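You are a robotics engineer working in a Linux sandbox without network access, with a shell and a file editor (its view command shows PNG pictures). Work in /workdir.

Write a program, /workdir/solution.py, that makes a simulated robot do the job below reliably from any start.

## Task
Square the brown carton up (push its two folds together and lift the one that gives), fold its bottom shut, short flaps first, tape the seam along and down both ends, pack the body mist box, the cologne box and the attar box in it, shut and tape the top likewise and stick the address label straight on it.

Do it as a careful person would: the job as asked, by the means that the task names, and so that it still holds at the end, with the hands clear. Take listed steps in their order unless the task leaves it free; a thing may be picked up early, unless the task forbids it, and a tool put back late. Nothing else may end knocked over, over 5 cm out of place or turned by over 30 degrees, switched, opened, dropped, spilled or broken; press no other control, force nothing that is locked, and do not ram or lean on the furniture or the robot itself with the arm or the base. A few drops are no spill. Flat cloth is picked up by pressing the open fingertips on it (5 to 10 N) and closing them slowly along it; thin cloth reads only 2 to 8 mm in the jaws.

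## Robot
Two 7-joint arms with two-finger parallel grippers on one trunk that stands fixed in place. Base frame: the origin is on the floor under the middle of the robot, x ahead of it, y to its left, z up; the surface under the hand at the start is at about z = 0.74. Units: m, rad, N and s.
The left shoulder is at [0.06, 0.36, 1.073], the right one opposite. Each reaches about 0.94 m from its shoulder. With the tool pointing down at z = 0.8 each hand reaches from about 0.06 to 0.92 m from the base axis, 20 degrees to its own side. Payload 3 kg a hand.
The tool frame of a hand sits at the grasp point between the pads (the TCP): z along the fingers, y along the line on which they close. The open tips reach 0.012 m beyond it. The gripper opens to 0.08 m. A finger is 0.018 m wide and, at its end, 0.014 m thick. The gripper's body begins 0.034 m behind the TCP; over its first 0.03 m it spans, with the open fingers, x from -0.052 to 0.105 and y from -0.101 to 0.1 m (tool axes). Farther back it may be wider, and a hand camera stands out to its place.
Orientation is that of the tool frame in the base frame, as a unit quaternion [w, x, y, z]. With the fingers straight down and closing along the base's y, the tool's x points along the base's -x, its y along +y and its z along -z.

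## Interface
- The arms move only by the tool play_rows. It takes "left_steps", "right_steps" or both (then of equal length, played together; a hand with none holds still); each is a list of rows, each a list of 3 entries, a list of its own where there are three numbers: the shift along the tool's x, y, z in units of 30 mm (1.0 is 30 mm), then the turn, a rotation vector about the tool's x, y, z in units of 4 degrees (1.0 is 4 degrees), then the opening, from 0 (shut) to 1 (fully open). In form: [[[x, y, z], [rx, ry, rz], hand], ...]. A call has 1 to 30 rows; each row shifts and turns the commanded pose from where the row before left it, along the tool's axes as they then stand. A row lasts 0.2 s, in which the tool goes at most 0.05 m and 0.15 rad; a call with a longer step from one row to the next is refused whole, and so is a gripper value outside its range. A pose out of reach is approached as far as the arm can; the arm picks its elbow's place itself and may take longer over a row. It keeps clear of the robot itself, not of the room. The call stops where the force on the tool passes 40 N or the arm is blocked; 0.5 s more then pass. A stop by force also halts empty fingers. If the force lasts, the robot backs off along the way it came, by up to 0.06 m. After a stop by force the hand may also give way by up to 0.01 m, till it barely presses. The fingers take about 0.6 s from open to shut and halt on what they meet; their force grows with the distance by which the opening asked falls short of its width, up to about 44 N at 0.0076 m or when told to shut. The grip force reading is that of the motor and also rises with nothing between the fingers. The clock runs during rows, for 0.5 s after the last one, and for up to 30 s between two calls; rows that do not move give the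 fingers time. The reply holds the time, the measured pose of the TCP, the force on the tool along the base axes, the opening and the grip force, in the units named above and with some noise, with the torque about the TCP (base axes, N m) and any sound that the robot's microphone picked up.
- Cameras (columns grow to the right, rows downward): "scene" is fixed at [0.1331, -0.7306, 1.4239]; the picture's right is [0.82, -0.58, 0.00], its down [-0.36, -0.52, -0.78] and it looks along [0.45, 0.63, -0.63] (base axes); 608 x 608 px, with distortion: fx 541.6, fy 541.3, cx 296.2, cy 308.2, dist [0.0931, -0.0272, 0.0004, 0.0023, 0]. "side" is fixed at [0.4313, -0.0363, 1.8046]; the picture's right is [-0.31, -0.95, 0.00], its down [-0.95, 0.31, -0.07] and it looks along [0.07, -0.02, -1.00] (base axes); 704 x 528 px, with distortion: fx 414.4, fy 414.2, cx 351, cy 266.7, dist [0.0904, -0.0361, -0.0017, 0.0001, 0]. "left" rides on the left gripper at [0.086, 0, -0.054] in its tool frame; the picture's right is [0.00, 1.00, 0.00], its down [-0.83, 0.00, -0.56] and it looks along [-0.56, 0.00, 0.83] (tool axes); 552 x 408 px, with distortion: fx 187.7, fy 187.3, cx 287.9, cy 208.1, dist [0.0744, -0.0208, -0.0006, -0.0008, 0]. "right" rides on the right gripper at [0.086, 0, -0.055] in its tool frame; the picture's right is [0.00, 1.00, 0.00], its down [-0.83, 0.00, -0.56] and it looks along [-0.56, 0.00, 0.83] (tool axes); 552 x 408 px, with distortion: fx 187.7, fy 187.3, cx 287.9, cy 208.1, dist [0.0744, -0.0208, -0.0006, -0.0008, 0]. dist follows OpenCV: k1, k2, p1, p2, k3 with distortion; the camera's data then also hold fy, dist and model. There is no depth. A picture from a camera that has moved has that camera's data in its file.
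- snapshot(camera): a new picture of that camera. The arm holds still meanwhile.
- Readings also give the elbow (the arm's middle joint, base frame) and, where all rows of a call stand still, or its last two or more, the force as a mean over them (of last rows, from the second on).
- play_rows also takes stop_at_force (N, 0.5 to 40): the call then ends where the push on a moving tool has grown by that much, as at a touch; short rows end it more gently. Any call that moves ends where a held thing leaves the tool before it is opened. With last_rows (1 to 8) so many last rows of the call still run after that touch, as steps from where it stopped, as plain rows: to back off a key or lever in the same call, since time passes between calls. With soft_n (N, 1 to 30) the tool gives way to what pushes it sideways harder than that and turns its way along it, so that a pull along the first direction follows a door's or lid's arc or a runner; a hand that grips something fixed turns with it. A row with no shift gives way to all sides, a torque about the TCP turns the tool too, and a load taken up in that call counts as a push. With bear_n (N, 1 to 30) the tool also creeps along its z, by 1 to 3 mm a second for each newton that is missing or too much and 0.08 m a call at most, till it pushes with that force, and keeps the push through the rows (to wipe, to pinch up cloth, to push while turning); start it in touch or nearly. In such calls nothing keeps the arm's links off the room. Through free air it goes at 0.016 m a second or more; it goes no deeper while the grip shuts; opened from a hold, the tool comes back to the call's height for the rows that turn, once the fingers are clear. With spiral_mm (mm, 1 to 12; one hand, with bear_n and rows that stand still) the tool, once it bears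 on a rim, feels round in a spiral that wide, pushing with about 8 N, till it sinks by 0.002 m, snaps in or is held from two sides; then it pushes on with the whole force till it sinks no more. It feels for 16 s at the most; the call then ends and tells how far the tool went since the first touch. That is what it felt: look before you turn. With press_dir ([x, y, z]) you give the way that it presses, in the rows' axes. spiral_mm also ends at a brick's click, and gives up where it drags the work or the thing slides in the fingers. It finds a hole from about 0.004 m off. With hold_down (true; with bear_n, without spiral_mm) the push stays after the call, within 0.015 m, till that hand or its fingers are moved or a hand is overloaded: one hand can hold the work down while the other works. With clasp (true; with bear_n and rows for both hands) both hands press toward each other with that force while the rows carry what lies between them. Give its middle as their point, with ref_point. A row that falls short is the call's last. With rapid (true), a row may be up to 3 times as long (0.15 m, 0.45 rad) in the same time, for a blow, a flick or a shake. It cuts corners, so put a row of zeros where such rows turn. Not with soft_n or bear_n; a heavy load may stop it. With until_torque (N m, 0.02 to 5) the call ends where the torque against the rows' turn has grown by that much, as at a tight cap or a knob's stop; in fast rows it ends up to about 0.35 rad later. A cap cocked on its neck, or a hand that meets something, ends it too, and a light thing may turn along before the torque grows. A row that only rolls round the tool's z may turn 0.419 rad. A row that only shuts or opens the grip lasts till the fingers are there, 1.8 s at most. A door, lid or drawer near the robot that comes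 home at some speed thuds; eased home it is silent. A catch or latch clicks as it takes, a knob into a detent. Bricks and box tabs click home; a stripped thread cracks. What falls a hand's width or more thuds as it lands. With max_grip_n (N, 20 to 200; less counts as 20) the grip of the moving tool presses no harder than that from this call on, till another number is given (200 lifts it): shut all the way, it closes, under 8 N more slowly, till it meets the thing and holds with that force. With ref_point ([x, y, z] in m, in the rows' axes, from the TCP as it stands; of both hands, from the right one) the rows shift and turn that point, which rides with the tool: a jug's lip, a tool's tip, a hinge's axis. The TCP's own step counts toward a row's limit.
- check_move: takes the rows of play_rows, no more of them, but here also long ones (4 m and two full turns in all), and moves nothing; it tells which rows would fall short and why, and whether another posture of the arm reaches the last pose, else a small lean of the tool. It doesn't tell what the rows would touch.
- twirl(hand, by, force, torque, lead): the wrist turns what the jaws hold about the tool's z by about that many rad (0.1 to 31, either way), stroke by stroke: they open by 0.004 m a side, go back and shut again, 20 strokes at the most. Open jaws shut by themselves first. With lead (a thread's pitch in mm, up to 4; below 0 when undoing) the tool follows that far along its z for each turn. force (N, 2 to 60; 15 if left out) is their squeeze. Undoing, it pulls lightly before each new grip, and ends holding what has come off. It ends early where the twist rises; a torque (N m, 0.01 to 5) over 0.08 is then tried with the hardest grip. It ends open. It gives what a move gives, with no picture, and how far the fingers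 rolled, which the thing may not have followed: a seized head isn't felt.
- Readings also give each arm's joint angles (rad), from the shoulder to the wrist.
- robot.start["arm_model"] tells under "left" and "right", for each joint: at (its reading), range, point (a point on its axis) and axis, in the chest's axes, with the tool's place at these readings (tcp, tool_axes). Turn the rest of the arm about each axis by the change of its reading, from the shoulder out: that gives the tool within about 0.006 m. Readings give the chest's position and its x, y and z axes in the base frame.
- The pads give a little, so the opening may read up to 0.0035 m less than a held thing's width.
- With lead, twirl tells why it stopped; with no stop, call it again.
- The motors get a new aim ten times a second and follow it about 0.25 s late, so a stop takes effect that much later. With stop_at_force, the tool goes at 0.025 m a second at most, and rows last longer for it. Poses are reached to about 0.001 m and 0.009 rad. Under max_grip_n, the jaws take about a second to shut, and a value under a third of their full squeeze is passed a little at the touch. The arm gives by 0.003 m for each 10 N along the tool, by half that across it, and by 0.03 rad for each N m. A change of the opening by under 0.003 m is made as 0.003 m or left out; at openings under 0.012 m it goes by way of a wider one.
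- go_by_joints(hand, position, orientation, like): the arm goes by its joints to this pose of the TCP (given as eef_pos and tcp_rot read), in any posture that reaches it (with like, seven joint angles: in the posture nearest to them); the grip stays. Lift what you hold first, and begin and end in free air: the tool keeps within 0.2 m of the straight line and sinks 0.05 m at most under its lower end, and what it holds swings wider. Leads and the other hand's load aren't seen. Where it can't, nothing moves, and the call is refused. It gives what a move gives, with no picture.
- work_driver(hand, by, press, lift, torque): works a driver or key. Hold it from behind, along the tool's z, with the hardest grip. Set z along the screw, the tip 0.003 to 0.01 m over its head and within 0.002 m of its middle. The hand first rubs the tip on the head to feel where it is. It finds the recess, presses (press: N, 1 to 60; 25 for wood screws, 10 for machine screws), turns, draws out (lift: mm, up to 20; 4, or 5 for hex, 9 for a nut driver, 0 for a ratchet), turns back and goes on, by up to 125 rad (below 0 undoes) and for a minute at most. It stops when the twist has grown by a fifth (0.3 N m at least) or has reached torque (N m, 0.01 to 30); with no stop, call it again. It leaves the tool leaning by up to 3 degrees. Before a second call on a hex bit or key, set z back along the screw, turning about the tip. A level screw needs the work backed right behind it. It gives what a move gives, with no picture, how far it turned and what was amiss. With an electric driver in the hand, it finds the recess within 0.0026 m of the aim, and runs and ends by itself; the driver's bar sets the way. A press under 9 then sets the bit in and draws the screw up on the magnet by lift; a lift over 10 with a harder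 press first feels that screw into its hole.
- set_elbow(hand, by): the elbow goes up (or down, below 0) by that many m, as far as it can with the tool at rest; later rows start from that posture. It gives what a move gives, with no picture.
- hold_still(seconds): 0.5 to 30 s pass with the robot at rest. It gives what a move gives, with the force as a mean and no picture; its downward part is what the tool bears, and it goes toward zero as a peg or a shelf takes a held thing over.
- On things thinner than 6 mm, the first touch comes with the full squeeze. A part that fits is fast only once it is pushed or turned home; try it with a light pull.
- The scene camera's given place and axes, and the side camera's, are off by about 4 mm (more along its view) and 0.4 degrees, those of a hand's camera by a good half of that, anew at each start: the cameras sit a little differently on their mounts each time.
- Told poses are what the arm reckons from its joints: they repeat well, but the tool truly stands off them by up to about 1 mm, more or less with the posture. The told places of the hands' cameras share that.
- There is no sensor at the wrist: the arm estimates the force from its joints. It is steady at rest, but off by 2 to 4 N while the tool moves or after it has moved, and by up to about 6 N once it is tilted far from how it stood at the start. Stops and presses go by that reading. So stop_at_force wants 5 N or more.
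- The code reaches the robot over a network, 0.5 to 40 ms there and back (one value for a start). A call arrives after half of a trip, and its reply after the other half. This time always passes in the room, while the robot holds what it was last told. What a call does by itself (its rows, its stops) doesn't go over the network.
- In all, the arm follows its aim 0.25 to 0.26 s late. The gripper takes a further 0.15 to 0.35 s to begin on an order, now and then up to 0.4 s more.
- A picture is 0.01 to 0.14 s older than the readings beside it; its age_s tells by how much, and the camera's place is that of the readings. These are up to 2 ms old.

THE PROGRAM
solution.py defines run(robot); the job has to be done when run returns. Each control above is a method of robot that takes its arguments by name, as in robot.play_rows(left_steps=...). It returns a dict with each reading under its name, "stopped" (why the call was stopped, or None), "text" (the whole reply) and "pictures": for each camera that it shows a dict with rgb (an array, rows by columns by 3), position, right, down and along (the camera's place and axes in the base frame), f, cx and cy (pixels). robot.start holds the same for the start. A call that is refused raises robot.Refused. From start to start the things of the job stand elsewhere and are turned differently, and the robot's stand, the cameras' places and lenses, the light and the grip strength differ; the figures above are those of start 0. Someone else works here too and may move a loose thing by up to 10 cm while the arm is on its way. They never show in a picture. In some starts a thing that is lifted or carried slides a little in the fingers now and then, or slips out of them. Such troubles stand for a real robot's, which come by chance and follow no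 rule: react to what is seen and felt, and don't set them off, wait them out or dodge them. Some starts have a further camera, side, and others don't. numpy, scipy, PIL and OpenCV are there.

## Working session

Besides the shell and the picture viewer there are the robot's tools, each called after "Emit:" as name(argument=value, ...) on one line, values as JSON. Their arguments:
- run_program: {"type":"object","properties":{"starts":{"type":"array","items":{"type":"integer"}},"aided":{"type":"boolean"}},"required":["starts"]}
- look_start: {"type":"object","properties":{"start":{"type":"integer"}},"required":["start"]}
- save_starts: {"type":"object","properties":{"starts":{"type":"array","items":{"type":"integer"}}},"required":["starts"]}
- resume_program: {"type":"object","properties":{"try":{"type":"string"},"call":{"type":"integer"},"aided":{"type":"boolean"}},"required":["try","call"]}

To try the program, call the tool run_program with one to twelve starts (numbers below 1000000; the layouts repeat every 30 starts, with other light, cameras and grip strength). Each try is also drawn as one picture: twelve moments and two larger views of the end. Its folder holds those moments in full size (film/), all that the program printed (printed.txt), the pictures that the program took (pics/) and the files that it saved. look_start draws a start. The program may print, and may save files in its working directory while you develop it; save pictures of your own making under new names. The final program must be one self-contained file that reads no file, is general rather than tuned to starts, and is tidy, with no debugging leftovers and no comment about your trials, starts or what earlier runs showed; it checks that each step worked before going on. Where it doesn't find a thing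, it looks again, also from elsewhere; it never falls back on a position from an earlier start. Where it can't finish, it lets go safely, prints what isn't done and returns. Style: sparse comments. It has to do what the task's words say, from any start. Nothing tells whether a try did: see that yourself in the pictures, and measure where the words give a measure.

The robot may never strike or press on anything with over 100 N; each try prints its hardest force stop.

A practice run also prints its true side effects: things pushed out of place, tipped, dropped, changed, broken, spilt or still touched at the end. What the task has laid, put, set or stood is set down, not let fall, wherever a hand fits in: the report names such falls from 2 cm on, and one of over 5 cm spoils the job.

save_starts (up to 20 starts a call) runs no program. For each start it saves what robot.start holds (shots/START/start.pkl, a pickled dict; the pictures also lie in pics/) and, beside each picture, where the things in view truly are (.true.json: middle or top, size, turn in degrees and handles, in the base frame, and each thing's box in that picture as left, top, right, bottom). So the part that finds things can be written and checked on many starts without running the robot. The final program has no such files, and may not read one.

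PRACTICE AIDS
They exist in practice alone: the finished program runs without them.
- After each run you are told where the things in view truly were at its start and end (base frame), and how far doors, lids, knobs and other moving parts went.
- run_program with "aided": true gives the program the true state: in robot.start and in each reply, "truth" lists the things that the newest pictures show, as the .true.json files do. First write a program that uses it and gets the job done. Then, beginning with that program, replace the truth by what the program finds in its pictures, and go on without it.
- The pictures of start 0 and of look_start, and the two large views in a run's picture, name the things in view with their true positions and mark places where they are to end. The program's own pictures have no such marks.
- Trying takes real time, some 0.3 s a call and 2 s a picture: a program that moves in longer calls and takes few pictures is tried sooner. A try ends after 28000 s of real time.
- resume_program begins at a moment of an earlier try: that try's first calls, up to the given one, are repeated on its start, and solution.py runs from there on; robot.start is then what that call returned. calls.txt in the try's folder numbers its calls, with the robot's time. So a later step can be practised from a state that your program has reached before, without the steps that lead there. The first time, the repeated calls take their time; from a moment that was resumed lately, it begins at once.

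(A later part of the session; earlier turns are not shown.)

```bash
cd /workdir && cat src/i_keys.py src/e_poses.py; cat tools/dry.py; cat tools/parkmap.py; cat ds.sh t.sh mk.sh
```

```text
# ---------------------------------------------------------------- what each stage asks of the arms
# A key holds, for one hand or both, a pose in the carton's frame and the shape of the hand with its load.

def pair_keys(opening, *pairs):
    return [{hand: (t, hand_shape(opening)) for hand, t in zip(HANDS, pair)} for pair in pairs]


def room_for(frame, keys):
    return np.vstack([moved(frame @ t, shape) for key in keys for t, shape in key.values()])


# The line between two opposite upright edges, about which the carton is turned over: before and after.
DIAGONAL = shift(z=-0.051) @ turn(Z, 31.75)
TURNED_DIAGONAL = shift(z=-0.041) @ turn(Z, -31.75) @ turn(X, 180)
WITH_GUN = np.vstack([hand_shape(0.02), moved(inv(GUN_GRIP), GUN_SHAPE)])
WITH_BOX = np.vstack([hand_shape(0.05), balls(grid(np.linspace(-0.06, 0.06, 5), [0], [0.012]), 0.035)])
FLAT_SHAPE = hoops(rectangle(FLAT, 0.005), rectangle(FLAT * 0.6, 0.005))
RISING_SHAPE = hoops(*(rectangle(FLAT, z) for z in (0.005, 0.04, FEEDER)))
OVERBENT_SHAPE = hoops(*(apply(turn(Z, 38), vec((-0.075, 0, z), (0.073, -0.145, z), (0.075, 0, z), (-0.073, 0.145, z)))
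                         for z in (-0.15, -0.093, FLAP)))
SPLAYED_SHAPE = np.vstack([carton_shape(UPRIGHT), hoops(*(rectangle(OUTER + out * FLAP, 0) for out in (X, Y)))])
DRAGGING = pair_keys(0.07, dragging(0.005), dragging(0.1))
SQUEEZING = pair_keys(0.05, at_folds(0.014), above(at_folds(0.014), 0.1), lifting_fold(25))
ERECTING = pair_keys(0.05, FOLD_LINE @ between_folds(OVERBEND), FOLD_LINE @ between_folds(60, gap_width=0.02))
CARRYING = pair_keys(0.06, pinching(0))
FOLDING = pair_keys(0.08, pushing(-0.02, 0.045), pushing(0.024, -0.024))
SHUTTING = pair_keys(0.08, (ON_SHORT_FLAPS, on_edge(Y, -10)), (ON_SHORT_FLAPS, on_edge(Y, 56)),
                     (OVER_NEAR_FLAP, on_edge(Y, 56)), (on_edge(-Y, -15), on_edge(Y, 56)),
                     (on_edge(-Y, 28), on_edge(Y, 88))) + [
    {L: (left, hand_shape(0.08)), R: (rolling(*point), WITH_GUN)}
    for left, point in ((ON_SEAM, (*UP_FIRST_END[0][:3], -65, -0.02)), (ON_SEAM, UP_FIRST_END[0]), (ON_SEAM, ONTO_SEAM[-1]),
                        (BESIDE_SEAM, DOWN_SECOND_END[-1]), (BESIDE_SEAM, (*CUTTING[2], -0.03)))]
LIFTING = pair_keys(0.036, *(DIAGONAL @ clasping(width, 76) for width in (0, 0.025)))
LOWERING = pair_keys(0.036, *(TURNED_DIAGONAL @ clasping(width, 104) for width in (0, 0.025)))
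PACKING = pair_keys(0.04, *(splaying(axis, angle) for axis in (X, Y) for angle in (16, -90)), pushing(-0.08, 0.02, 20),
                    pushing(0.024, -0.02, 20), raising(-65), raising(15)) + [{L: (t, hand_shape(0.06))} for t in BOX_PLACES] + CARRYING
LABELLING = pair_keys(0.03, (ON_LABEL, labelling(0)), (ON_LABEL, labelling(0, 0.04)))
AT_GUN = [{R: (shift(z=-back), hand_shape(0.06))} for back in (0, 0.06)]
AT_BOX = [{L: (shift(z=-back), hand_shape(0.07))} for back in (0, 0.06, 0.12, 0.25)]
# For each stage: the height of the rim, the yaws to choose from, the keys, and the carton's shape.
STAGES = {"erect": (UPENDED, range(-144, -111, 8), ERECTING + FOLDING + CARRYING, OVERBENT_SHAPE),
          "bottom": (UPENDED, range(-200, -111, 8), SHUTTING + CARRYING, carton_shape(UPENDED)),
          "turned": (UPRIGHT, range(-84, -51, 8), LOWERING + CARRYING, carton_shape(UPRIGHT)),
          "pack": (UPRIGHT, range(-152, -95, 8), PACKING, SPLAYED_SHAPE),
          "top": (UPRIGHT, range(-200, -111, 8), SHUTTING + LABELLING + CARRYING, carton_shape(UPRIGHT))}
SPLAYED = -50, -50, -40, -40
PACKING_GRIPS = vec(*(turn(Z, yaw) @ box_grip() for yaw in (0, 180)))
PARKING_GRIPS = vec(*(turn(Z, yaw) @ box_grip(offset, roll, pitch)
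                      for pitch, offset, roll, yaw in grid((0, -25, 25), (0, 0.03, -0.03), (0, 15, -15), (0, 180))))


# ---------------------------------------------------------------- the things, and how the hands meet them
# The standing carton's frame has x along the seam, toward where the tape ends, and lies at the height of its rim.
# A pair holds the left and the right hand's pose.

TABLE = 0.74
CARD, FLAP = 0.0035, 0.0705
INNER = vec(0.1, 0.07, 0)
OUTER = INNER + CARD
SIDES = -X, X, -Y, Y
UPENDED, UPRIGHT = TABLE + 0.168, TABLE + 0.1
SHUT = 0.0055
TIP = 0.012
FLAT = vec(0.1685, 0.122, 0)
BOX = vec(0.05, 0.026, 0.018)
LABEL = vec(0.038, 0.04, 0)
FEEDER = 0.075
GUN = "tape gun"
HANDLE = vec(-0.088, -0.0178, 0.0303)
HUB = vec(0.0356, 0.0093, 0.054)
ROLLER = vec(0.1363, -0.0485, 0.029)
GUN_GRIP = pose((-0.04, -0.0175, 0.029), down(0))
GUN_SHAPE = np.vstack([balls(np.linspace((-0.14, -0.0175, 0.029), (-0.03, -0.0175, 0.029), 6), 0.017),
                       balls([HUB + (0.03 * cos(a), 0.03 * sin(a), -0.025) for a in range(0, 360, 45)], 0.032),
                       balls(np.linspace((0.02, -0.04, 0.029), (0.13, -0.04, 0.029), 4), 0.029)])
BOX_SHAPE = balls(grid([-0.032, 0, 0.032], [-0.008, 0.008], [0.018]), 0.021)
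LABEL_GRIP = pose((0.032, -0.031, FEEDER), axes((-cos(38), 0, -sin(38)), -Y))


def rectangle(half, z):
    return vec((-1, -1, 0), (1, -1, 0), (1, 1, 0), (-1, 1, 0)) * half + Z * z


def hoops(*outlines):
    return balls(np.vstack([np.linspace(c, np.roll(c, -1, 0), 9).reshape(-1, 3) for c in outlines]), 0)


def carton_shape(rim):
    return hoops(*(rectangle(OUTER, z) for z in (TABLE - rim + 0.02, TABLE - rim + 0.07, FLAP)))


def on_flap(out, angle, along, off=0.0):
    """A point on the flap at the side `out`, folded in by that angle, `off` its inner face."""
    hinge = out * INNER + Z * CARD * abs(out[1])
    return hinge + (Z * cos(angle) - out * sin(angle)) * along + (out * cos(angle) + Z * sin(angle)) * off


def tips_at(point, out, tilt):
    """The hand leans toward `out` by tilt, with its camera on that side."""
    return pose(point, axes(-Z * cos(tilt) - out * sin(tilt), out * cos(tilt) - Z * sin(tilt))) @ shift(z=-TIP)


def corners_at(point, out, tilt):
    """The leading corners of both fingertips at a point."""
    return tips_at(point, out, tilt) @ shift(0.009 if tilt <= 90 else -0.009)


def dragging(height):
    return vec(*(tips_at(out * 0.115 + Z * height, out, 0) for out in (-X, X)))


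def at_folds(gap_width):
    return vec(corners_at(vec(-0.166 - gap_width, 0, 0.0035), -X, 8), corners_at(vec(0.165 + gap_width, 0, 0.0068), X, 16))


def lifting_fold(angle):
    return vec(at_folds(0)[0], corners_at(vec(0.03 + 0.135 * cos(angle), 0, 0.004 + 0.14 * sin(angle)), X, 20))


def between_folds(angle, tilts=(90, 90), gap_width=0.0):
    """The hands at the two folds of the carton, which is open by that angle, in the frame of the line between them."""
    half = math.hypot(0.1 + 0.07 * cos(angle), 0.07 * sin(angle)) + gap_width
    return vec(*(corners_at(out * half, out, tilt) for out, tilt in zip((-X, X), tilts)))


def pushing(inside, height, tilt=0):
    """The back of one finger of each open hand on a short flap, the other finger outside the wall."""
    hand = turn(X, -tilt) @ pose(Z * TIP, axes(-Z, -Y))
    return vec(*(pose(out * (INNER[0] - inside + 0.056) + (0, -0.03 * sin(tilt), height + 0.009 * sin(tilt))) @ hand
                 for out in (-X, X)))


def pinching(height):
    return vec(*(tips_at(vec(0.05, 0.072, 0) * s + Z * (0.044 + height), X * s, 15) for s in (-1, 1)))


def hugging(gap_width):
    return vec(*(corners_at(out * (OUTER[1] + gap_width) - Z * 0.02, out, 25) for out in (-Y, Y)))


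def on_edge(out, angle):
    return tips_at(on_flap(out, angle, FLAP, CARD), out, np.interp(angle, (-30, 0, 56, 90), (50, 45, 42, 27)) + 5 * out[1])


def splaying(axis, angle):
    tilt = np.interp(angle, (-100, -50, 16), (-10, 0, 30 if axis[1] else 10))
    return vec(*(tips_at(on_flap(out, angle, 0.058, -0.009 * abs(cos(angle + tilt))), out, tilt) for out in (-axis, axis)))


def raising(angle):
    return vec(*(corners_at(on_flap(out, angle, FLAP, CARD) - Z * 0.014, out, tilt) for out, tilt in ((-Y, 0), (Y, 22))))


def clasping(gap_width, tilt):
    """The open fingers astride two opposite upright edges, in the frame of the line between them."""
    return vec(*(corners_at(out * (0.1106 + gap_width) + Z * math.copysign(0.009, 90 - tilt), out, tilt) for out in (-X, X)))


def rolling(along, height, facing, slope, depth=0.0):
    """The hand with the gun, whose roller is pressed `depth` into a point of the seam's plane."""
    centre = vec(along, 0, SHUT + height) + vec(cos(facing), 0, sin(facing)) * (depth - 0.0155)
    return pose(centre, axes(Y, vec(cos(slope), 0, sin(slope)))) @ pose(-ROLLER) @ GUN_GRIP


def lifting(place, grip, squeeze):
    """The hand's way up with a thing. The gun would droop in weak fingers, so these first tip it up on its edge."""
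    roll = deg(math.acos(np.clip(squeeze / 30, 0.6, 1))) * (grip is GUN_GRIP)
    yaw = np.clip(-15 - yaw_of(place), -45, 0) * roll / 50
    return [above(place @ turn(Z, yaw * part) @ turn(X, roll * part, -0.06 * Y) @ grip, z)
            for part, z in [(0.25, 0), (0.5, 0), (0.8, 0)] * (roll > 0) + [(1, 0.02)]]


def fetching(place, goal, camera, lean):
    """The hand's way with the fallen gun, from a grip with the camera toward that end until it lies right side up.

    A gun on its edge is tipped over where it is. An upturned one hangs by its handle's end and is drawn over its nose.
    """
    side = round(place[2, 2])
    grip = pose(HANDLE + X * (0.048 if side > 0 else -0.045), axes(-Z * (side or 1), camera))
    if side > 0:
        grip = above(grip, 0.02 * sin(lean)) @ turn(Y, lean)
        way = [above(goal @ grip, z) for z in (0.24, 0.02, 0)]
    elif side == 0:
        end, along = apply(place, grip[:3, 3]), unit(np.cross(place[:3, 2], Z))
        grip = pose(end + Z * 0.007, axes(-Z, along * camera[0]))
        return [above(turn(along, roll, vec(*end[:2], TABLE)) @ grip, z) for roll, z in ((0, 0), (0, 0.03), (42, 0.055), (42, 0.045))]
    else:
        arc = [(0, 0, 0.09), (0, 40, 0.01), *((angle, 40 * cos(angle), 0) for angle in range(10, 81, 10)), (84.4, 0, 0)]
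        way = [goal @ pose((0.225 - 0.36 * sin(angle), HANDLE[1], 0.295 * cos(angle) + z), rot(Y, -tilt) @ axes(-Z, -camera))
               for angle, tilt, z in arc]
    return [place @ grip, *way]


def drawing(place, out):
    """The hand's way as it draws a box toward `out`."""
    return vec(*(tips_at(apply(place, Z * (2 * BOX[2] + 0.01)) + out * by, out, 35) for by in (-0.003, 0.05, 0.1)))


def box_grip(offset=0.036, roll=0, pitch=0):
    return shift(offset, 0, 0.034) @ turn(X, roll) @ turn(Y, pitch) @ pose(r=axes(-Z, X))


def box_in(along, roll, pitch, floor):
    """A box lies across the carton with one end just over the floor: the hand does not fit in any deeper."""
    box = pose(r=Rotation.from_rotvec(np.radians([-pitch, roll, 0])).as_matrix() @ rot(Z, -90))
    corner = min(rectangle(BOX, 0), key=lambda c: apply(box, c)[2])
    low, hand = apply(box, corner), box @ box_grip()
    return shift(along + corner[1] - low[0], -0.028 - hand[1, 3], TABLE - UPRIGHT + floor - low[2]) @ hand


def labelling(height, back=0.0):
    return pose((0.031, -0.005, SHUT + height), axes((0, -cos(18), -sin(18)), X)) @ shift(z=-0.07 - back)


FOLD_LINE = shift(z=-0.0455) @ turn(Z, 38) @ turn(X, -90)
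OVERBEND = 134
ON_SHORT_FLAPS = pose((0, -0.035, 0.0075), axes(-Z, -Y))
OVER_NEAR_FLAP = shift(0, -0.04, 0.092) @ ON_SHORT_FLAPS
ON_SEAM = pose((0.03, 0, SHUT + 0.0023), axes(-Z, X - Y)) @ turn(Y, -15) @ shift(z=-TIP)
BESIDE_SEAM = tips_at(vec(0, -0.053, SHUT + 0.005), -Y, 36)
ON_LABEL = tips_at(vec(0, 0.013, SHUT + 0.004), -Y, 25)
LABEL_HELD = inv(pose(r=axes(-X, -Y))) @ turn(X, -8) @ turn(Y, -9) @ flat_pose(-0.033, 0.033, 0, -3.5)
LABEL_PLACE = flat_pose(0, 0.033, SHUT, 90)
BOX_PLACES = box_in(0.063, -18, 21, 0.008), box_in(-0.063, 18, 21, 0.008), box_in(0, 0, 25, 0.007)
# The roller's way: along the seam, height over the top, the direction in which it presses, the gun's slope.
UP_FIRST_END = [(-0.1035, height, 0, -70) for height in (-0.044, -0.026, -0.007)]
ONTO_SEAM = [(-0.0955, 0, -90, -72), (-0.08, 0, -90, -76), (-0.06, 0, -90, -80)]
ALONG_SEAM = [(along, 0, -90, slope) for along, slope in ((-0.025, -92), (0.01, -103), (0.045, -115), (0.075, -127), (0.099, -138))]
DOWN_SECOND_END = [(0.1035, height, -180, -142) for height in (-0.009, -0.026, -0.043)]
ROUND_FIRST_EDGE = [(*UP_FIRST_END[-1], 0.006), (-0.1035, 0, -30, -70, 0.008), (-0.1035, 0, -70, -70, 0.011),
                    (*ONTO_SEAM[0], 0.011)]
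ROUND_SECOND_EDGE = [(0.102, 0, -90, -140, 0.003), (0.1035, 0, -135, -142, 0.006), (0.1035, 0, -180, -142, 0.008),
                     (*DOWN_SECOND_END[0], 0.007)]
CUTTING = [(0.1035, -0.043, -180, slope) for slope in range(-136, -116, 3)]
# kinematic dry run of the whole job: python3 tools/dry.py [-v] layouts...
import re,sys; sys.path.insert(0,'/workdir/tools'); exec(open('/workdir/tools/lib.py').read())
def _grid(xs,ys,zs): return np.array(np.meshgrid(xs,ys,zs)).reshape(3,-1).T
def _sph(p,r): p=np.atleast_2d(p); return np.column_stack([p,np.full(len(p),r)])
_HAND={'body':np.vstack([_sph(_grid([-.01,.01],np.linspace(-.09,.09,19),[-.044]),.01),_sph(_grid([-.004,.004],np.linspace(-.081,.081,11),[-.06,-.075,-.09]),.02)]),
 'rear':_sph(_grid([-.03,-.046],[-.016,0,.016],[-.051,-.063,-.076]),.006),
 'cam':np.vstack([_sph((.096,0,-.068),.02)]),
 'neck':np.vstack([_sph(np.linspace((0,0,-.14),(0,0,-.215),5),.047),_sph([(-.042,.042,-.128),(-.042,-.042,-.128)],.026)])}
_GUN=np.vstack([_sph(np.linspace((-.14,-.0175,.029),(-.03,-.0175,.029),8),.015),
  _sph(np.array([(.0365+.045*math.cos(t),.0075+.045*math.sin(t),z) for t in np.linspace(0,6.28,20) for z in (.01,.029,.048)]),.01),
  _sph(np.array([(x,-.0505,z) for x in (.1363,.12,.1,.08,.06,.04,0.02) for z in (.01,.029,.048)]),.01),_sph([(.13,-.026,z) for z in (.002,.029,.056)],.002)])
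def fwd(c,q):
    turns=Rotation.from_rotvec(c.axes*(q-c.at)[:,None]).as_matrix(); r,p=np.eye(3),np.zeros(3); P,D=np.empty((7,3)),np.empty((7,3))
    for i in range(7):
        P[i],D[i]=r@c.points[i]+p,r@c.axes[i]; r=r@turns[i]; p=P[i]-r@c.points[i]
    return pose(p,r)@c.tool,P,D
def follow(c,goal,q,steps=40):
    q=np.array(q,float)
    for k in range(steps):
        t,P,D=fwd(c,q); e=np.append(goal[:3,3]-t[:3,3],t[:3,:3]@turn_between(t,goal))
        if np.linalg.norm(e)<3e-4: return q
        J=np.vstack([np.cross(D,t[:3,3]-P).T,D.T]); st=J.T@np.linalg.solve(J@J.T+1e-5*np.eye(6),e)
        stuck=((q<=c.low)&(st<0))|((q>=c.high)&(st>0))
        if stuck.any(): J=J*~stuck; st=J.T@np.linalg.solve(J@J.T+1e-5*np.eye(6),e)
        q=np.clip(q+st/max(1,np.abs(st).max()/0.3),c.low,c.high)
class Dry:
    class Refused(Exception): pass
    def __init__(s,n):
        st=pickle.load(open(f'/workdir/shots/{n}/start.pkl','rb')); s.st=st
        s.ch={h:Chain(st['arm_model'][h],vec(*st['chest position'])) for h in (L,R)}
        s.q={h:np.array(st[h+'_joint angles']) for h in (L,R)}; s.w={h:st[h+'_grip_width'] for h in (L,R)}
        s.T={h:pose(st[h+'_eef_pos'],Rotation.from_quat(np.roll(st[h+'_tcp_rot'],-1)).as_matrix()) for h in (L,R)}
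        s.n=0; s.clock=0; s.worst={}; s.job=None; s.pics=0; s.jumps=0
        s.start=dict(st); s.start.update(s.reply())
    def tag(s):
        f=sys._getframe(); out=[]
        while f:
            o=f.f_locals.get('self')
            if isinstance(o,(Job,Roller,Scene)) and f.f_code.co_name not in('attempt',): out.append(f.f_code.co_name+(':'+str(f.f_lineno-J0) if isinstance(o,Job) and not any(':' in x for x in out) else ''))
            f=f.f_back
        return f'{s.step}.'+'<'.join(out[:2])
    def boxes(s):
        sc=s.job.scene; out={'pole':[(shift(-0.168,0,1.3),vec(.03,.03,.6))],'table':[(shift(sc.near+.8,0,.64),vec(.8,1,.1))]}
        for n,p in sc.places.items():
            if n in BULK and not(n=='tape gun' and R in s.job.loads): out[n.split()[0]]=[(p@m,h) for m,h in BULK[n]]
        if sc.carton is not None and s.step!=4:
            K=sc.carton; b=[]
            for o,a in zip(SIDES,sc.flaps):
                F=K@pose(on_flap(o,0,0),axes(Z,o)); w=0.17-abs(o@INNER)
                b+=[(F@shift(0.002,0,-0.085),vec(.002,w,.085))]
                if not s.flaps_move: b+=[(F@turn(Y,-a)@shift(0.002,0,0.035),vec(.002,w,.035))]
            out['K']=b
        return out
    def parts(s,h):
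        t,p,ax=fwd(s.ch[h],s.q[h]); T=s.T[h]; mv=lambda S,T=T: np.column_stack([apply(T,S[:,:3]),S[:,3]])
        out={k:mv(v) for k,v in _HAND.items()}; y=s.w[h]/2+.007
        out['finger']=mv(_sph(_grid([-.002,.002],[-y,y],[.005,-.005,-.015,-.025]),.007))
        e=p[4]+ax[4]*np.dot(p[3]-p[4],ax[4])
        out['wrist']=np.vstack([_sph([p[5],p[5]+.07*ax[5]],.055)])
        out['fore']=np.vstack([_sph(np.linspace(e,p[5],8),.06),_sph([p[3]+.05*ax[3],p[3]-.05*ax[3]],.065)])
        out['base']=np.vstack([_sph(np.linspace(p[1],p[2],6),.065),_sph([p[1]+.06*ax[1],p[1]-.06*ax[1]],.065),_sph(np.linspace(p[1],p[1]-.33*Z,7),.07)])
        if h==R and R in s.job.loads: out['GUN']=mv(_GUN,T@inv(GUN_GRIP))
        return out
    def check(s,w,moving,boxes):
        P={h:s.parts(h) for h in (L,R)}
        def note(k,d):
            if d<w.get(k,9): w[k]=d
        l=[s.ch[h].links(s.q[h][None])[0] for h in HANDS]; D=cdist(*l); D[:4,:4]=1; note('ARMS',D.min()-GIRTH)
        for h in moving:
            m=np.minimum(s.q[h]-s.ch[h].low,s.ch[h].high-s.q[h]); note(f'{h[0]}.q{m.argmin()+1}',m.min()/5)
            names=np.concatenate([[k]*len(S) for k,S in P[h].items() if k!='base']); A=np.vstack([S for k,S in P[h].items() if k!='base'])
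            for b,bl in boxes.items():
                for F,half in bl:
                    q=np.abs(apply(inv(F),A[:,:3]))-half; d=np.linalg.norm(np.maximum(q,0),axis=1)+np.minimum(q.max(1),0)-A[:,3]
                    if b in s.touch: d[names=='finger']=1
                    if b in s.touch and b in('table','K'): d[names=='GUN']=1
                    note(f'{h[0]}.{names[d.argmin()]}-{b}',d.min()+0.004)
            o=P[L if h==R else R]; n2=np.concatenate([[k]*len(S) for k,S in o.items()]); B=np.vstack(list(o.values()))
            d=cdist(A[:,:3],B[:,:3])-A[:,3:]-B[:,3]; i,j=np.unravel_index(d.argmin(),d.shape); note(f'{h[0]}.{names[i]}~{n2[j]}',d[i,j])
            B=P[h]['base']; d=(cdist(A[:,:3],B[:,:3])-A[:,3:]-B[:,3]).min(1); d[names=='fore']=1; note(f'{h[0]}.{names[d.argmin()]}-own',d.min())
    def reply(s,stopped=None):
        r={'clock':round(s.clock,1),'stopped':stopped,'text':'','pictures':{}}
        for h in (L,R):
            r.update({h+'_eef_pos':s.T[h][:3,3].round(5).tolist(),h+'_tcp_rot':np.roll(Rotation.from_matrix(s.T[h][:3,:3]).as_quat(),1).tolist(),h+'_wrist_force':[0,0,0],h+'_finger_force':20,h+'_grip_width':s.w[h],h+'_joint angles':s.q[h].tolist()})
        return r
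    def play_rows(s,**kw):
        hs=[h for h in (L,R) if h+'_steps' in kw]; w={}; n=len(kw[hs[0]+'_steps']); acc=0; tag=s.tag()
        s.flaps_move=any(k in tag for k in('fold_','splay:','hold'))and 'measure' not in tag
        s.touch={'table','K','flat'} if not any(k in tag for k in('measure','hover','survey')) else set()
        if 'take' in tag or 'put' in tag: s.touch|={'tape','body','cologne','attar'}
        if 'stick' in tag: s.touch|={'feeder'}
        boxes=s.boxes()
        if tag.split('.')[1].startswith('settle'): boxes.pop('K')
        for i in range(n):
            for h in hs:
                r=kw[h+'_steps'][i]; T=s.T[h]@pose(np.array(r[0])*0.03,Rotation.from_rotvec(np.radians(np.array(r[1])*4)).as_matrix()); s.w[h]=r[2]*0.08
                g=gap(T,s.T[h]); acc+=g[0]+g[1]*0.2
                if g[0]>0.05 or g[1]>0.15: w['TOOLONG']=-1
                q=follow(s.ch[h],T,s.q[h]); s.T[h]=T
                if q is None: w[h[0]+'.REACH']=-1
                else: s.q[h]=q
            if os.environ.get('TR') and re.search(os.environ['TR'],tag) and (i%int(os.environ.get('EV',4))==0 or i==n-1): print(tag,i,*[f'{h[0]} {s.T[h][:3,3].round(2)} {s.q[h].round(2)}'+(f' easy {s.ch[h].postures(s.T[h])[0][0].round(1)}' if os.environ.get('EZ') else '') for h in hs if h[0] in os.environ.get('H','lr')])
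            if acc>0.02 or i==n-1: s.check(w,hs,boxes); acc=0
        s.clock+=0.2*n+0.5; s.n+=1
        for k,d in w.items():
            if d<0.008: s.worst.setdefault(tag,{})[k]=min(d,s.worst.get(tag,{}).get(k,9))
        return s.reply()
    def go_by_joints(s,hand,position,orientation,like):
        q=follow(s.ch[hand],s.T[hand],like)
        if q is None: raise s.Refused()
        d=gap(fwd(s.ch[hand],(q+s.q[hand])/2)[0],s.T[hand])[0]
        if d>0.025: s.worst.setdefault(s.tag(),{})[hand[0]+'.JUMP']=-d
        s.q[hand]=q; s.n+=1; s.jumps+=1; s.clock+=1.7; return s.reply()
    def hold_still(s,seconds): s.clock+=seconds; s.n+=1; return s.reply()
from scipy.spatial.distance import cdist
J0=sum(len(open(f).read().split('\n'))-1 for f in sorted(glob.glob('/workdir/src/[a-i]_*.py')))
exec(open('/workdir/tools/stubs.py').read())
LAY=pickle.load(open('/workdir/tmp/layouts.pkl','rb'))
fmt=lambda K:f'({K[0,3]:.2f},{K[1,3]:.2f},{wrap(yaw_of(K)+130)-130:.0f})'
def dry(n,upto=99):
    global LAYOUT
    LAYOUT=LAY[n]; d=Dry(n); job=Job(d); d.job=job; t=time.time(); out=[]
    for d.step,(name,step) in enumerate(job.steps()[:upto]):
        try: step()
        except Failed as e: out.append(f'  FAILED {name} {e}'); break
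    out.insert(0,f'== {n} near {job.scene.near:.2f} t={d.clock:.0f} calls={d.n} pics={d.pics} jumps={d.jumps} cpu={time.time()-t:.0f} '+' '.join(k[0]+fmt(v)+f'{job.scene.rate(v,*STAGES[k][2:])[0]:.1f}' for k,v in job.stands.items()))
    for tag,w in [(t,{k:v for k,v in w.items() if v<0.002 or not re.search('rear~|l.body-K|q4',k)}) for t,w in d.worst.items()]:
        if w: out.append('  '+tag+' '+' '.join(f'{k}={v*5:.2f}' if '.q' in k else k if v==-1 else f'{k}={v*1000:.0f}' for k,v in sorted(w.items(),key=lambda e:e[1])[:3]))
    return '\n'.join(out)
if __name__=='__main__':
    import multiprocessing as mp
    a=[int(x) for x in sys.argv[1:]] or sorted(LAY); up=int(os.environ.get('UPTO',99))
    with mp.Pool(2) as p:
        for r in p.starmap(dry,[(n,up) for n in a],1): print(r)
import sys; __name__='x'; exec(open('/workdir/tools/dry.py').read())
n=int(sys.argv[1]); LAYOUT=LAY[n]; d=Dry(n); job=Job(d); d.job=job; d.step=0; job.look(); sc=job.scene
print({k:fmt(v) for k,v in job.stands.items()})
later=carton_blocks(job.stands['pack'],SPLAYED); xs=np.arange(0.56,1.0,0.03); ys=np.arange(0.41,0,-0.03)
print('y from .41 down; cols: table, pack grip, '+', '.join(job.rooms))
for x in xs[::-1]:
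    rows=['']*(2+len(job.rooms))
    for y in ys:
        F=vec(*(flat_pose(x,y,TABLE,a) for a in range(0,360,45)))
        v=[float(sc.on_table(vec((x,y)))[0]),sc.rate(F@PACKING_GRIPS[0],AT_BOX,blocks=sc.blocks('flat carton',*BOXES)+later).max()]+[max(clearance(r,[(t@shift(z=BOX[2]),BOX)]) for t in F[:4])/0.05 for r in job.rooms.values()]
        rows=[r+('.' if a<=0 else '#' if a>=1 else str(int(a*10))) for r,a in zip(rows,v)]
    print(f'{x:.2f}',*rows)
d.step=1; job.erect(); print({k:fmt(sc.places[k]) for k in BOXES})
#!/bin/bash
awk '/^==/{h=$2; next} {print h, $0}' /workdir/tmp/dry.txt | grep -vE " l.body-K=2$| ..q4=0.0.$" | cut -c1-120
#!/bin/bash
# troubles of a run
cd /workdir; W=400 ./l.sh '^!|== done' $1 | grep -vE "^!#[0-9]+ (put\.|pack ).*force on the tool changed|^!#[0-9]+ [a-z_./J]+ [LR][^a-z]*(w[0-9]* *)?([LR][^a-z]*(w[0-9]* *)?)?hardest" | sed -E "s/hand out of reach, approached as far as the arm can/OOR/; s/; the comma.*(one|far a?|as far) +\|/ |/; s/stopped in row [0-9]+ \((left|right) hand\): //; s/the held thing left the tool(; the comman?)?/SLIP/" | cut -c1-${W:-150}
#!/bin/bash
# mk.sh "py settings" [rundir step] : dev build; prints the call number to resume from
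cd /workdir; cat src/[a-w]_*.py src/dev.py > solution.py; echo "$1" >> solution.py
if [ -n "$2" ]; then python3 - <<F
import zlib,base64,pickle,glob
d=glob.glob('runs/$2*')[0]; b=open(f'{d}/state{$3:02d}.z','rb').read(); print(d,'call',pickle.loads(zlib.decompress(b))['n']); open('solution.py','a').write(f'_RESUME={base64.b64encode(b)!r}\n')
F
fi
python3 -m py_compile solution.py
```

```bash
cd /workdir && cat src/c_arms.py src/dev.py; OMP_NUM_THREADS=1 timeout 500 python3 tools/parkmap.py 26
```

```text
# ---------------------------------------------------------------- arms

HIGH = 1.05


class Arms:
    """Turns poses in the base frame into rows and keeps track of what was commanded."""

    def __init__(self, robot):
        self.robot = robot
        self.last = robot.start
        self.chains = {h: Chain(robot.start["arm_model"][h], robot.start["chest position"]) for h in HANDS}
        self.aim = {h: self.measured(h) for h in HANDS}
        self.opening = {h: min(0.08, self.width(h)) for h in HANDS}
        self.agreed = {h: 4 for h in HANDS}
        self.heard = ""

    def measured(self, hand):
        w, x, y, z = self.last[hand + "_tcp_rot"]
        return pose(self.last[hand + "_eef_pos"], Rotation.from_quat([x, y, z, w]).as_matrix())

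    def width(self, hand):
        return self.last[hand + "_grip_width"]

    def squeeze(self, hand):
        return self.last[hand + "_finger_force"]

    def force(self, hand):
        return np.array(self.last[hand + "_wrist_force"])

    def joints(self, hand):
        return np.array(self.last[hand + "_joint angles"])

    def play(self, steps, **options):
        """steps: for each hand a list of (pose, opening), one for each row."""
        count = len(next(iter(steps.values())))
        size = math.ceil(count / math.ceil(count / 30))
        for first in range(0, count, size):
            rows = {}
            for hand, path in steps.items():
                at, rows[hand + "_steps"] = self.aim[hand], []
                for t, opening in path[first:first + size]:
                    move = at[:3, :3].T @ (t[:3, 3] - at[:3, 3]) / 0.03
                    spin = np.degrees(turn_between(at, t)) / 4
                    rows[hand + "_steps"].append([move.tolist(), spin.tolist(), min(1.0, float(opening) / 0.08)])
                    at = t
                self.aim[hand], self.opening[hand] = at, opening
            try:
                self.last = self.robot.play_rows(**rows, **options)
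            except self.robot.Refused as why:
                self.last = {**self.last, "stopped": str(why), "text": ""}
            self.heard += " ".join(line for line in self.last["text"].splitlines() if line.startswith("heard"))
            self.check(steps)

    def check(self, hands):
        why = self.last["stopped"]
        astray = any(d > 0.02 or a > 0.15 for d, a in (gap(self.aim[h], self.measured(h)) for h in hands))
        if not why and (astray or "out of reach" in self.last["text"]):
            why = "a pose was out of reach"
        if why:
            self.aim.update({h: self.measured(h) for h in hands})
            self.agreed.update({h: 0 for h in hands})
            raise Failed(why)

    def move(self, left=None, right=None, speed=0.22, spin=0.7, grip=None, rest=0, **options):
        """Goes through one pose or a list of poses with either hand or both in step."""
        paths = {h: np.reshape(p, (-1, 4, 4)) for h, p in ((L, left), (R, right)) if p is not None}
        opening = {h: self.opening[h] if grip is None else grip for h in paths}
        at = {h: self.aim[h] for h in paths}
        steps = {h: [] for h in paths}
        for k in range(max(map(len, paths.values()))):
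            to = {h: p[min(k, len(p) - 1)] for h, p in paths.items()}
            need = max(max(d / speed, a / spin) for d, a in (gap(at[h], to[h]) for h in paths))
            count = max(1, math.ceil(need / 0.2 - 1e-6))
            for h in paths:
                steps[h] += [(blend(at[h], to[h], (i + 1) / count), opening[h]) for i in range(count)]
            at = to
        for h in paths:
            steps[h] += steps[h][-1:] * rest
        self.play(steps, **options)

    def both(self, pairs, **options):
        self.move(*np.swapaxes(np.reshape(pairs, (-1, 2, 4, 4)), 0, 1), **options)

    def feel(self, force, **goals):
        """Goes slowly and stops at a touch of that force. True if it did."""
        try:
            self.move(**goals, speed=0.024, stop_at_force=force)
        except Failed:
            return True
        return False

    def swing(self, hand, goal):
        """A straight way to the goal that turns the wrist the way round that keeps it within its range."""
        at, chain = self.aim[hand], self.chains[hand]
        start = lean_and_yaw(at, 0)
        end = lean_and_yaw(goal, start[2])
        ways = [[pose(at[:3, 3] + (goal[:3, 3] - at[:3, 3]) * f, leaning(*(start + (e - start) * f)))
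                 for f in np.linspace(0, 1, 9)] for e in (end, end - Z * math.copysign(360, end[2] - start[2]))]
        twists = np.unwrap(chain.postures(ways)[0][:, 6].reshape(2, -1))
        twists = twists[:, -1] - twists[:, 0] + self.joints(hand)[6]
        return ways[np.abs(twists - EASY[6]).argmin()]

    def travel(self, left=None, right=None, speed=0.22, spin=0.7, **options):
        """Goes through free air, where the measured pose shows how far the commanded one has crept."""
        ways = {h: self.swing(h, goal) for h, goal in ((L, left), (R, right)) if goal is not None}
        ways = {h: [way[0], *self.chains[h].within_reach(way[1:])] for h, way in ways.items()}
        need = max(max(d / speed, a / spin) for way in ways.values() for d, a in map(gap, way, way[1:]))
        stages = np.linspace(0, 8, math.ceil(8 * need / 0.2 + 1e-3) + 1)[1:] - 1e-9
        self.move(**{h: [blend(way[int(s)], way[int(s) + 1], s % 1) for s in stages] for h, way in ways.items()},
                  speed=speed * 1.02, spin=spin * 1.02, **options)
        for hand in ways:
            if self.width(hand) > 0.03 or not self.agreed[hand]:
                self.agreed[hand] += 1
                self.aim[hand] = blend(self.aim[hand], self.measured(hand), 1 / min(5, self.agreed[hand]))
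            self.unwind(hand)

    def rise(self, *hands, level=HIGH):
        low = {h: at_height(self.aim[h], level) for h in hands if self.aim[h][2, 3] < level - 0.01}
        if low:
            self.move(**{h: self.chains[h].within_reach([blend(self.aim[h], t, 0.5), t]) for h, t in low.items()}, speed=0.18)

    def reach(self, left=None, right=None, level=HIGH, **options):
        """Goes up, across and down to the poses, slowly at the end."""
        goals = {h: t for h, t in ((L, left), (R, right)) if t is not None}
        self.rise(*goals, level=level)
        for hand in goals:
            self.unwind(hand, beyond=0.7)
        self.travel(**{h: above(t, max(0, level - t[2, 3])) for h, t in goals.items()}, **options)
        drop = max(level - t[2, 3] for t in goals.values())
        if drop > 0:
            heights = [z for z in (0.035, 0.02, 0.01) if z < drop] + [0]
            self.move(**{h: [blend(t, self.aim[h], z / drop) for z in heights] for h, t in goals.items()}, speed=0.15)

    def rest(self, *hands):
        other = [self.aim[h][1, 3] for h in HANDS if h not in hands]
        self.reach(**{h: pose((0.48, SIDE[h] * (0.33 + max(SIDE[h] * y for y in [0] + other)), 1.1), down(-45 * SIDE[h]))
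                      for h in hands})
        for hand in hands:
            self.unwind(hand, freely=True)

    def grip(self, hands, opening, force=200):
        self.move(**{h: self.aim[h] for h in hands}, grip=opening, rest=5, max_grip_n=force)

    def press(self, starts, towards, force, give, reach=0.012, first=0.0):
        """From poses just clear of a thing, the hands go on until each pushes with that force. Returns how far.

        give is how far a hand yields for each newton; the first step is `first` longer.
        """
        self.move(**starts, speed=0.05, rest=2)
        idle = {h: self.force(h) for h in starts}
        depth = {h: first + 0.6 * force * give for h in starts}
        for _ in range(10):
            self.move(**{h: pose(towards[h] * depth[h]) @ starts[h] for h in starts}, speed=0.015, rest=2)
            missing = {h: force - (idle[h] - self.force(h)) @ towards[h] for h in starts}
            if all(-0.5 * force < m < 0.2 * force for m in missing.values()):
                break
            depth = {h: depth[h] + 0.8 * missing[h] * give for h in starts}
            if max(depth.values()) > first + force * give + reach:
                raise Failed("a hand met nothing where it was to press")
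        return depth

    def unwind(self, hand, beyond=0.25, freely=False):
        """Brings a twisted arm back to its comfortable posture; unless freely, in steps that hardly move the hand."""
        t, chain, now = self.aim[hand], self.chains[hand], self.joints(hand)
        easy = chain.postures(t)[0][0]
        twist = np.abs(easy - now).max()
        if twist <= beyond:
            return
        count = round(twist / 0.5)
        way, margins = chain.postures([t] * (count + 1), np.linspace(now, easy, count + 1))
        if np.abs(np.diff(way, axis=0)).max() > 0.9 or margins[1:].min() < 0:
            way = [now, easy] if freely else []
        x, y, z, w = Rotation.from_matrix(t[:3, :3]).as_quat()
        for joints in way[1:]:
            try:
                self.last = self.robot.go_by_joints(hand=hand, position=t[:3, 3].tolist(), orientation=[w, x, y, z],
                                                    like=joints.tolist())
            except self.robot.Refused:
                return
            self.check([hand])


# ---- DEV
import time as _time, pickle as _pickle, sys as _sys, traceback as _tb, zlib as _z, base64 as _b64
np.set_printoptions(precision=4, suppress=True, linewidth=200)
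_LOG = open("log.txt", "w"); _REC = open("rec.pkl", "wb"); _T0 = _time.time()
_RESUME = _HOOK = None; _UPTO = 99; _STRICT = False; _FAILS = 4; _PEEK = ()
def log(*a):
    print(*a, file=_LOG); _LOG.flush()
def _where(n=2):
    f = _sys._getframe(); out = []
    while f:
        if isinstance(f.f_locals.get('self'), (Job, Roller, Scene)) and f.f_code.co_name not in ('attempt', 'shoot') and f.f_code.co_name[0] not in '_<': out.append(f.f_code.co_name)
        f = f.f_back
    return '.'.join(out[:n])
class Spy:
    def __init__(s, robot):
        s._r = robot; s.start = robot.start; s.Refused = robot.Refused; s.n = s.fails = 0; s.truth = {}; s.fresh = set(); s.seen = {}; s.k = 0; s.last = robot.start; s.take(robot.start); s.brief(); s.tag = ''
    def take(s, r):
        if r.get("truth"):
            s.fresh = set()
            for t in r["truth"]:
                n = t["name"].replace("brown carton ", ""); s.truth[n] = t; s.fresh.add(n)
    def __getattr__(s, name):
        f = getattr(s._r, name)
        def g(**kw):
            s.n += 1
            try: r = f(**kw)
            except s.Refused as e:
                log(f"!#{s.n} {name} REFUSED {e}"); raise
            s.take(r)
            if "clock" in r:
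                s.last = r; w = _where()
                _pickle.dump((name, kw, {**{k: v for k, v in r.items() if k != "pictures"}, 'call': s.n, 'where': w}), _REC); _REC.flush()
                extra = [l[:140] for l in r["text"].split("\n") if not l.startswith(("left_", "right_", "chest", "clock", "left joints", "right joints", "stops so far"))]
                hs = [h for h in (L, R) if h + "_steps" in kw or kw.get("hand") == h] or [L, R]
                bad = any(not e.startswith('heard') or 'thud' in e for e in extra)
                log(f"{'!' * bad}#{s.n} {w}{'/J' * (name == 'go_by_joints')} t={r['clock']}", *[f"{h[0].upper()}{r[h+'_eef_pos']} F{np.round(r[h+'_wrist_force']).astype(int).tolist()} w{r[h+'_grip_width']}".replace(", ", ",") for h in hs], *extra, s.brief())
            return r
        return g
    def brief(s):
        out = []
        for n in sorted(s.fresh, key=lambda n: n.split()[1:2] + [n]):
            t = s.truth[n]
            if "now" in t: k, x, v = "".join(w[0] for w in n.split()[:2]), vec(t['now'] / 2.5), f"{t['now']:.0f}"
            else:
                c = t.get('centre', t.get('top')); k = n.replace("brown ", "").replace("red tape ", "").replace("address ", "")[:6]
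                x = vec(*np.array(c) / 0.0015, t.get('yaw', 0) / 1.5, t.get('tilt', 0) / 1.5); v = f"{np.round(np.array(c) * 1000).astype(int).tolist()}y{t.get('yaw'):.0f}t{t.get('tilt')}".replace(" ", "")
            if k in ("bw", "lw", "inside"):
                if k == "inside" or "right wall" in s.fresh: continue
                a = t['now'] if k == 'lw' else 180 - t['now']; k, x, v = "rw", vec(a / 2.5), f"{a:.0f}"
            if n in ("label feeder", "carton leaflet"): k = n[-6:]
            if k not in s.seen: s.seen[k] = x
            if np.abs(s.seen[k] - x).max() > 1: out.append(f"{k}={v}"); s.seen[k] = x
        return "| " + " ".join(out) if out else ""
    def snapshot(s, camera, tag=None):
        r = s.__getattr__("snapshot")(camera=camera); p = dict(r["pictures"][camera]); s.k += 1; tag = tag or _where()
        name = f"d{s.k:03d}_{tag}_{camera}"
        cv2.imwrite(name + ".png", p.pop("rgb")[:, :, ::-1]); p["truth"] = dict(s.truth); p["fresh"] = set(s.fresh); p["call"] = s.n
        if camera in HANDS: p['tool'] = s.job.arms.measured(camera); p['opening'] = s.job.arms.width(camera); sc = s.job.scene; p['belief'] = (sc.carton, sc.skew, sc.flaps.copy(), dict(sc.places))
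        _pickle.dump(p, open(name + ".pkl", "wb")); log("pic", s.k, tag, camera, s.brief())
        return r
def _true(T, n):
    k = {'flat carton': 'brown carton', 'tape gun': 'red tape gun', 'label': 'address label', 'leaflet': 'carton leaflet'}.get(n, n)
    if k not in T: return None
    F = flat_pose(*T[k]['centre'], T[k]['yaw'] + 90 * ('box' in n))
    return F @ shift(0.07) if n == 'flat carton' else F
def _fmt(K): return f'({K[0,3]:.3f},{K[1,3]:.3f},{yaw_of(K):.0f})'
def _err(K, T): return '' if T is None else f' err {(K[0,3]-T[0,3])*1000:.0f},{(K[1,3]-T[1,3])*1000:.0f},{wrap(yaw_of(K)-yaw_of(T),180):.1f}'
_see, _see_carton, _fit, _spot = Scene.see, Scene.see_carton, fit, spot; _Q = []
def fit(*a):
    r = _fit(*a); _Q.append(f'{r[1]:.2f}'); return r
def spot(*a):
    r = _spot(*a); _Q.append(f's{r[1]:.2f}'); return r
def _see2(self, name, *a, **k):
    _Q.clear(); r = _see(self, name, *a, **k)
    log('@see', name, *_Q, _fmt(self.places[name]) + _err(self.places[name], _true(self.arms.robot.truth, name)) if r else 'NOT SEEN'); return r
def _see_carton2(self, *a, **k):
    _Q.clear(); r = _see_carton(self, *a, **k); t = self.arms.robot.truth.get('brown carton')
    log('@carton', self.arms.robot.k, *_Q, _fmt(self.carton) + _err(self.carton, t and flat_pose(*t['centre'], t['yaw']) @ shift(-0.07 * sin(self.arms.robot.truth['right wall']['now'] - 90), math.copysign(0.0717, t['centre'][2] - 0.83))) + f' skew {self.skew:.0f} {self.flaps.round().astype(int).tolist()}' if r else 'NOT SEEN'); return r
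Scene.see, Scene.see_carton = _see2, _see_carton2
def _watch(n):
    f = getattr(Scene, n)
    def g(self, *a):
        _Q.clear(); r = f(self, *a); log('@' + n, self.arms.robot.k, *[x for x in a if isinstance(x, str)], *_Q[-2:], _fmt(r) if np.ndim(r) else r); return r
    setattr(Scene, n, g)
for _n in 'still_there', 'between_hands', 'is_taped', 'is_packed', 'see_label': _watch(_n)
_let_go = Job.let_go
def _let_go2(self):
    e = _sys.exc_info()[1]
    log('!FAILED', str(e)[:70], *[f.name for f in _tb.extract_tb(e.__traceback__) if f.name not in ('attempt', 'need', 'play', 'check', 'move')]); self.arms.robot.snapshot('scene', 'fail')
    self.arms.robot.fails += 1
    if _STRICT or self.arms.robot.fails > _FAILS: raise KeyError(e)
    _let_go(self)
Job.let_go = _let_go2
def run(robot):
    spy = Spy(robot); first = 0
    if _RESUME:
        st = _pickle.loads(_z.decompress(_b64.b64decode(_RESUME))); spy.start = st['start']; first = st['k']; spy.n = st['n']; spy.truth = st['truth']; spy.seen = st['seen']
    job = spy.job = Job(spy)
    if _RESUME:
        job.__dict__.update(st['job']); job.scene.__dict__.update(st['scene']); job.arms.__dict__.update(st['arms'])
    if _HOOK: job.arms.last = robot.start; job.arms.aim = {h: job.arms.measured(h) for h in HANDS}; job.arms.opening = {h: job.arms.width(h) for h in HANDS}; exec(_HOOK)
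    strip = lambda r: {k: v for k, v in r.items() if k not in ('pictures', 'truth')}
    for k, (name, step) in list(enumerate(job.steps()))[first:_UPTO]:
        job.arms.last = strip(job.arms.last); but = lambda o, *n: {a: b for a, b in o.__dict__.items() if a not in n}
        open(f'state{k:02d}.z', 'wb').write(_z.compress(_pickle.dumps(dict(k=k, n=spy.n, start=strip(spy.start), truth=spy.truth, seen=spy.seen, job=but(job, 'arms', 'scene'), scene=but(job.scene, 'arms'), arms=but(job.arms, 'robot', 'chains')))))
        log(f'== {k} {name} call {spy.n} real {_time.time() - _T0:.0f}', *([s[0] + _fmt(v) for s, v in job.stands.items()] if k == 1 else []))
        try: job.attempt(step)
        except (Failed, KeyError, robot.Refused) as e:
            print('Stopped at', k, name, str(e)[:100]); log('!STOP', k, repr(e)[:100]); return
        except Exception:
            log('!CRASH', _tb.format_exc()); raise
        if k in _PEEK: spy.snapshot('scene', f'after{k}')
    job.arms.rest(*HANDS); log('== done real', round(_time.time() - _T0))
{'bottom': '(0.65,-0.03,-192)', 'erect': '(0.65,-0.08,-128)', 'pack': '(0.60,0.14,-139)', 'top': '(0.60,-0.08,-200)', 'turned': '(0.60,-0.08,-84)'}
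y from .41 down; cols: table, pack grip, bottom, erect, pack, turned
0.98 ..############ .............. ############## ############## ############## ##############
0.95 ..############ .............. ############## ############## ############## ##############
0.92 ..############ .............. ############## ############## ############## ##############
0.89 ..############ .............. ############## ############## ############## ##############
0.86 ..############ 777750........ ############## #############7 ############## #####9999#####
0.83 ..############ ####442....... ############88 ############73 ############## ####7555566666
0.80 ..############ #####54....... ###########842 ###########83. ########88#### ###74322223334
0.77 ..############ ######........ ###########50. ##########840. #####986226### ###6321...1333
0.74 ..############ ####9......... ##########93.. ##9999999740.. ####9851..26## ###6320.....03
0.71 ..############ ###7.........1 ##########82.. #9766543331... ###9851....27# ###640........
0.68 ..############ ##5........... ##########71.. 9754442....... ###940......37 ###640........
0.65 ..############ ##............ ##########60.. 9644440....... ###50..022...3 ###50.........
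0.62 ..############ ##............ ##########4... 9644440....... ###50..0342... ###50.........
0.59 .............. ###........... ##########4... #7544440...... ###83...2340.. ###83.........
0.56 .............. ####.......... ##########4... ##777755551... ####73...330.. ####73........
{'body mist box': '(0.82,0.34,-45)', 'cologne box': '(0.70,0.34,-135)', 'attar box': '(0.76,0.28,45)'}
```

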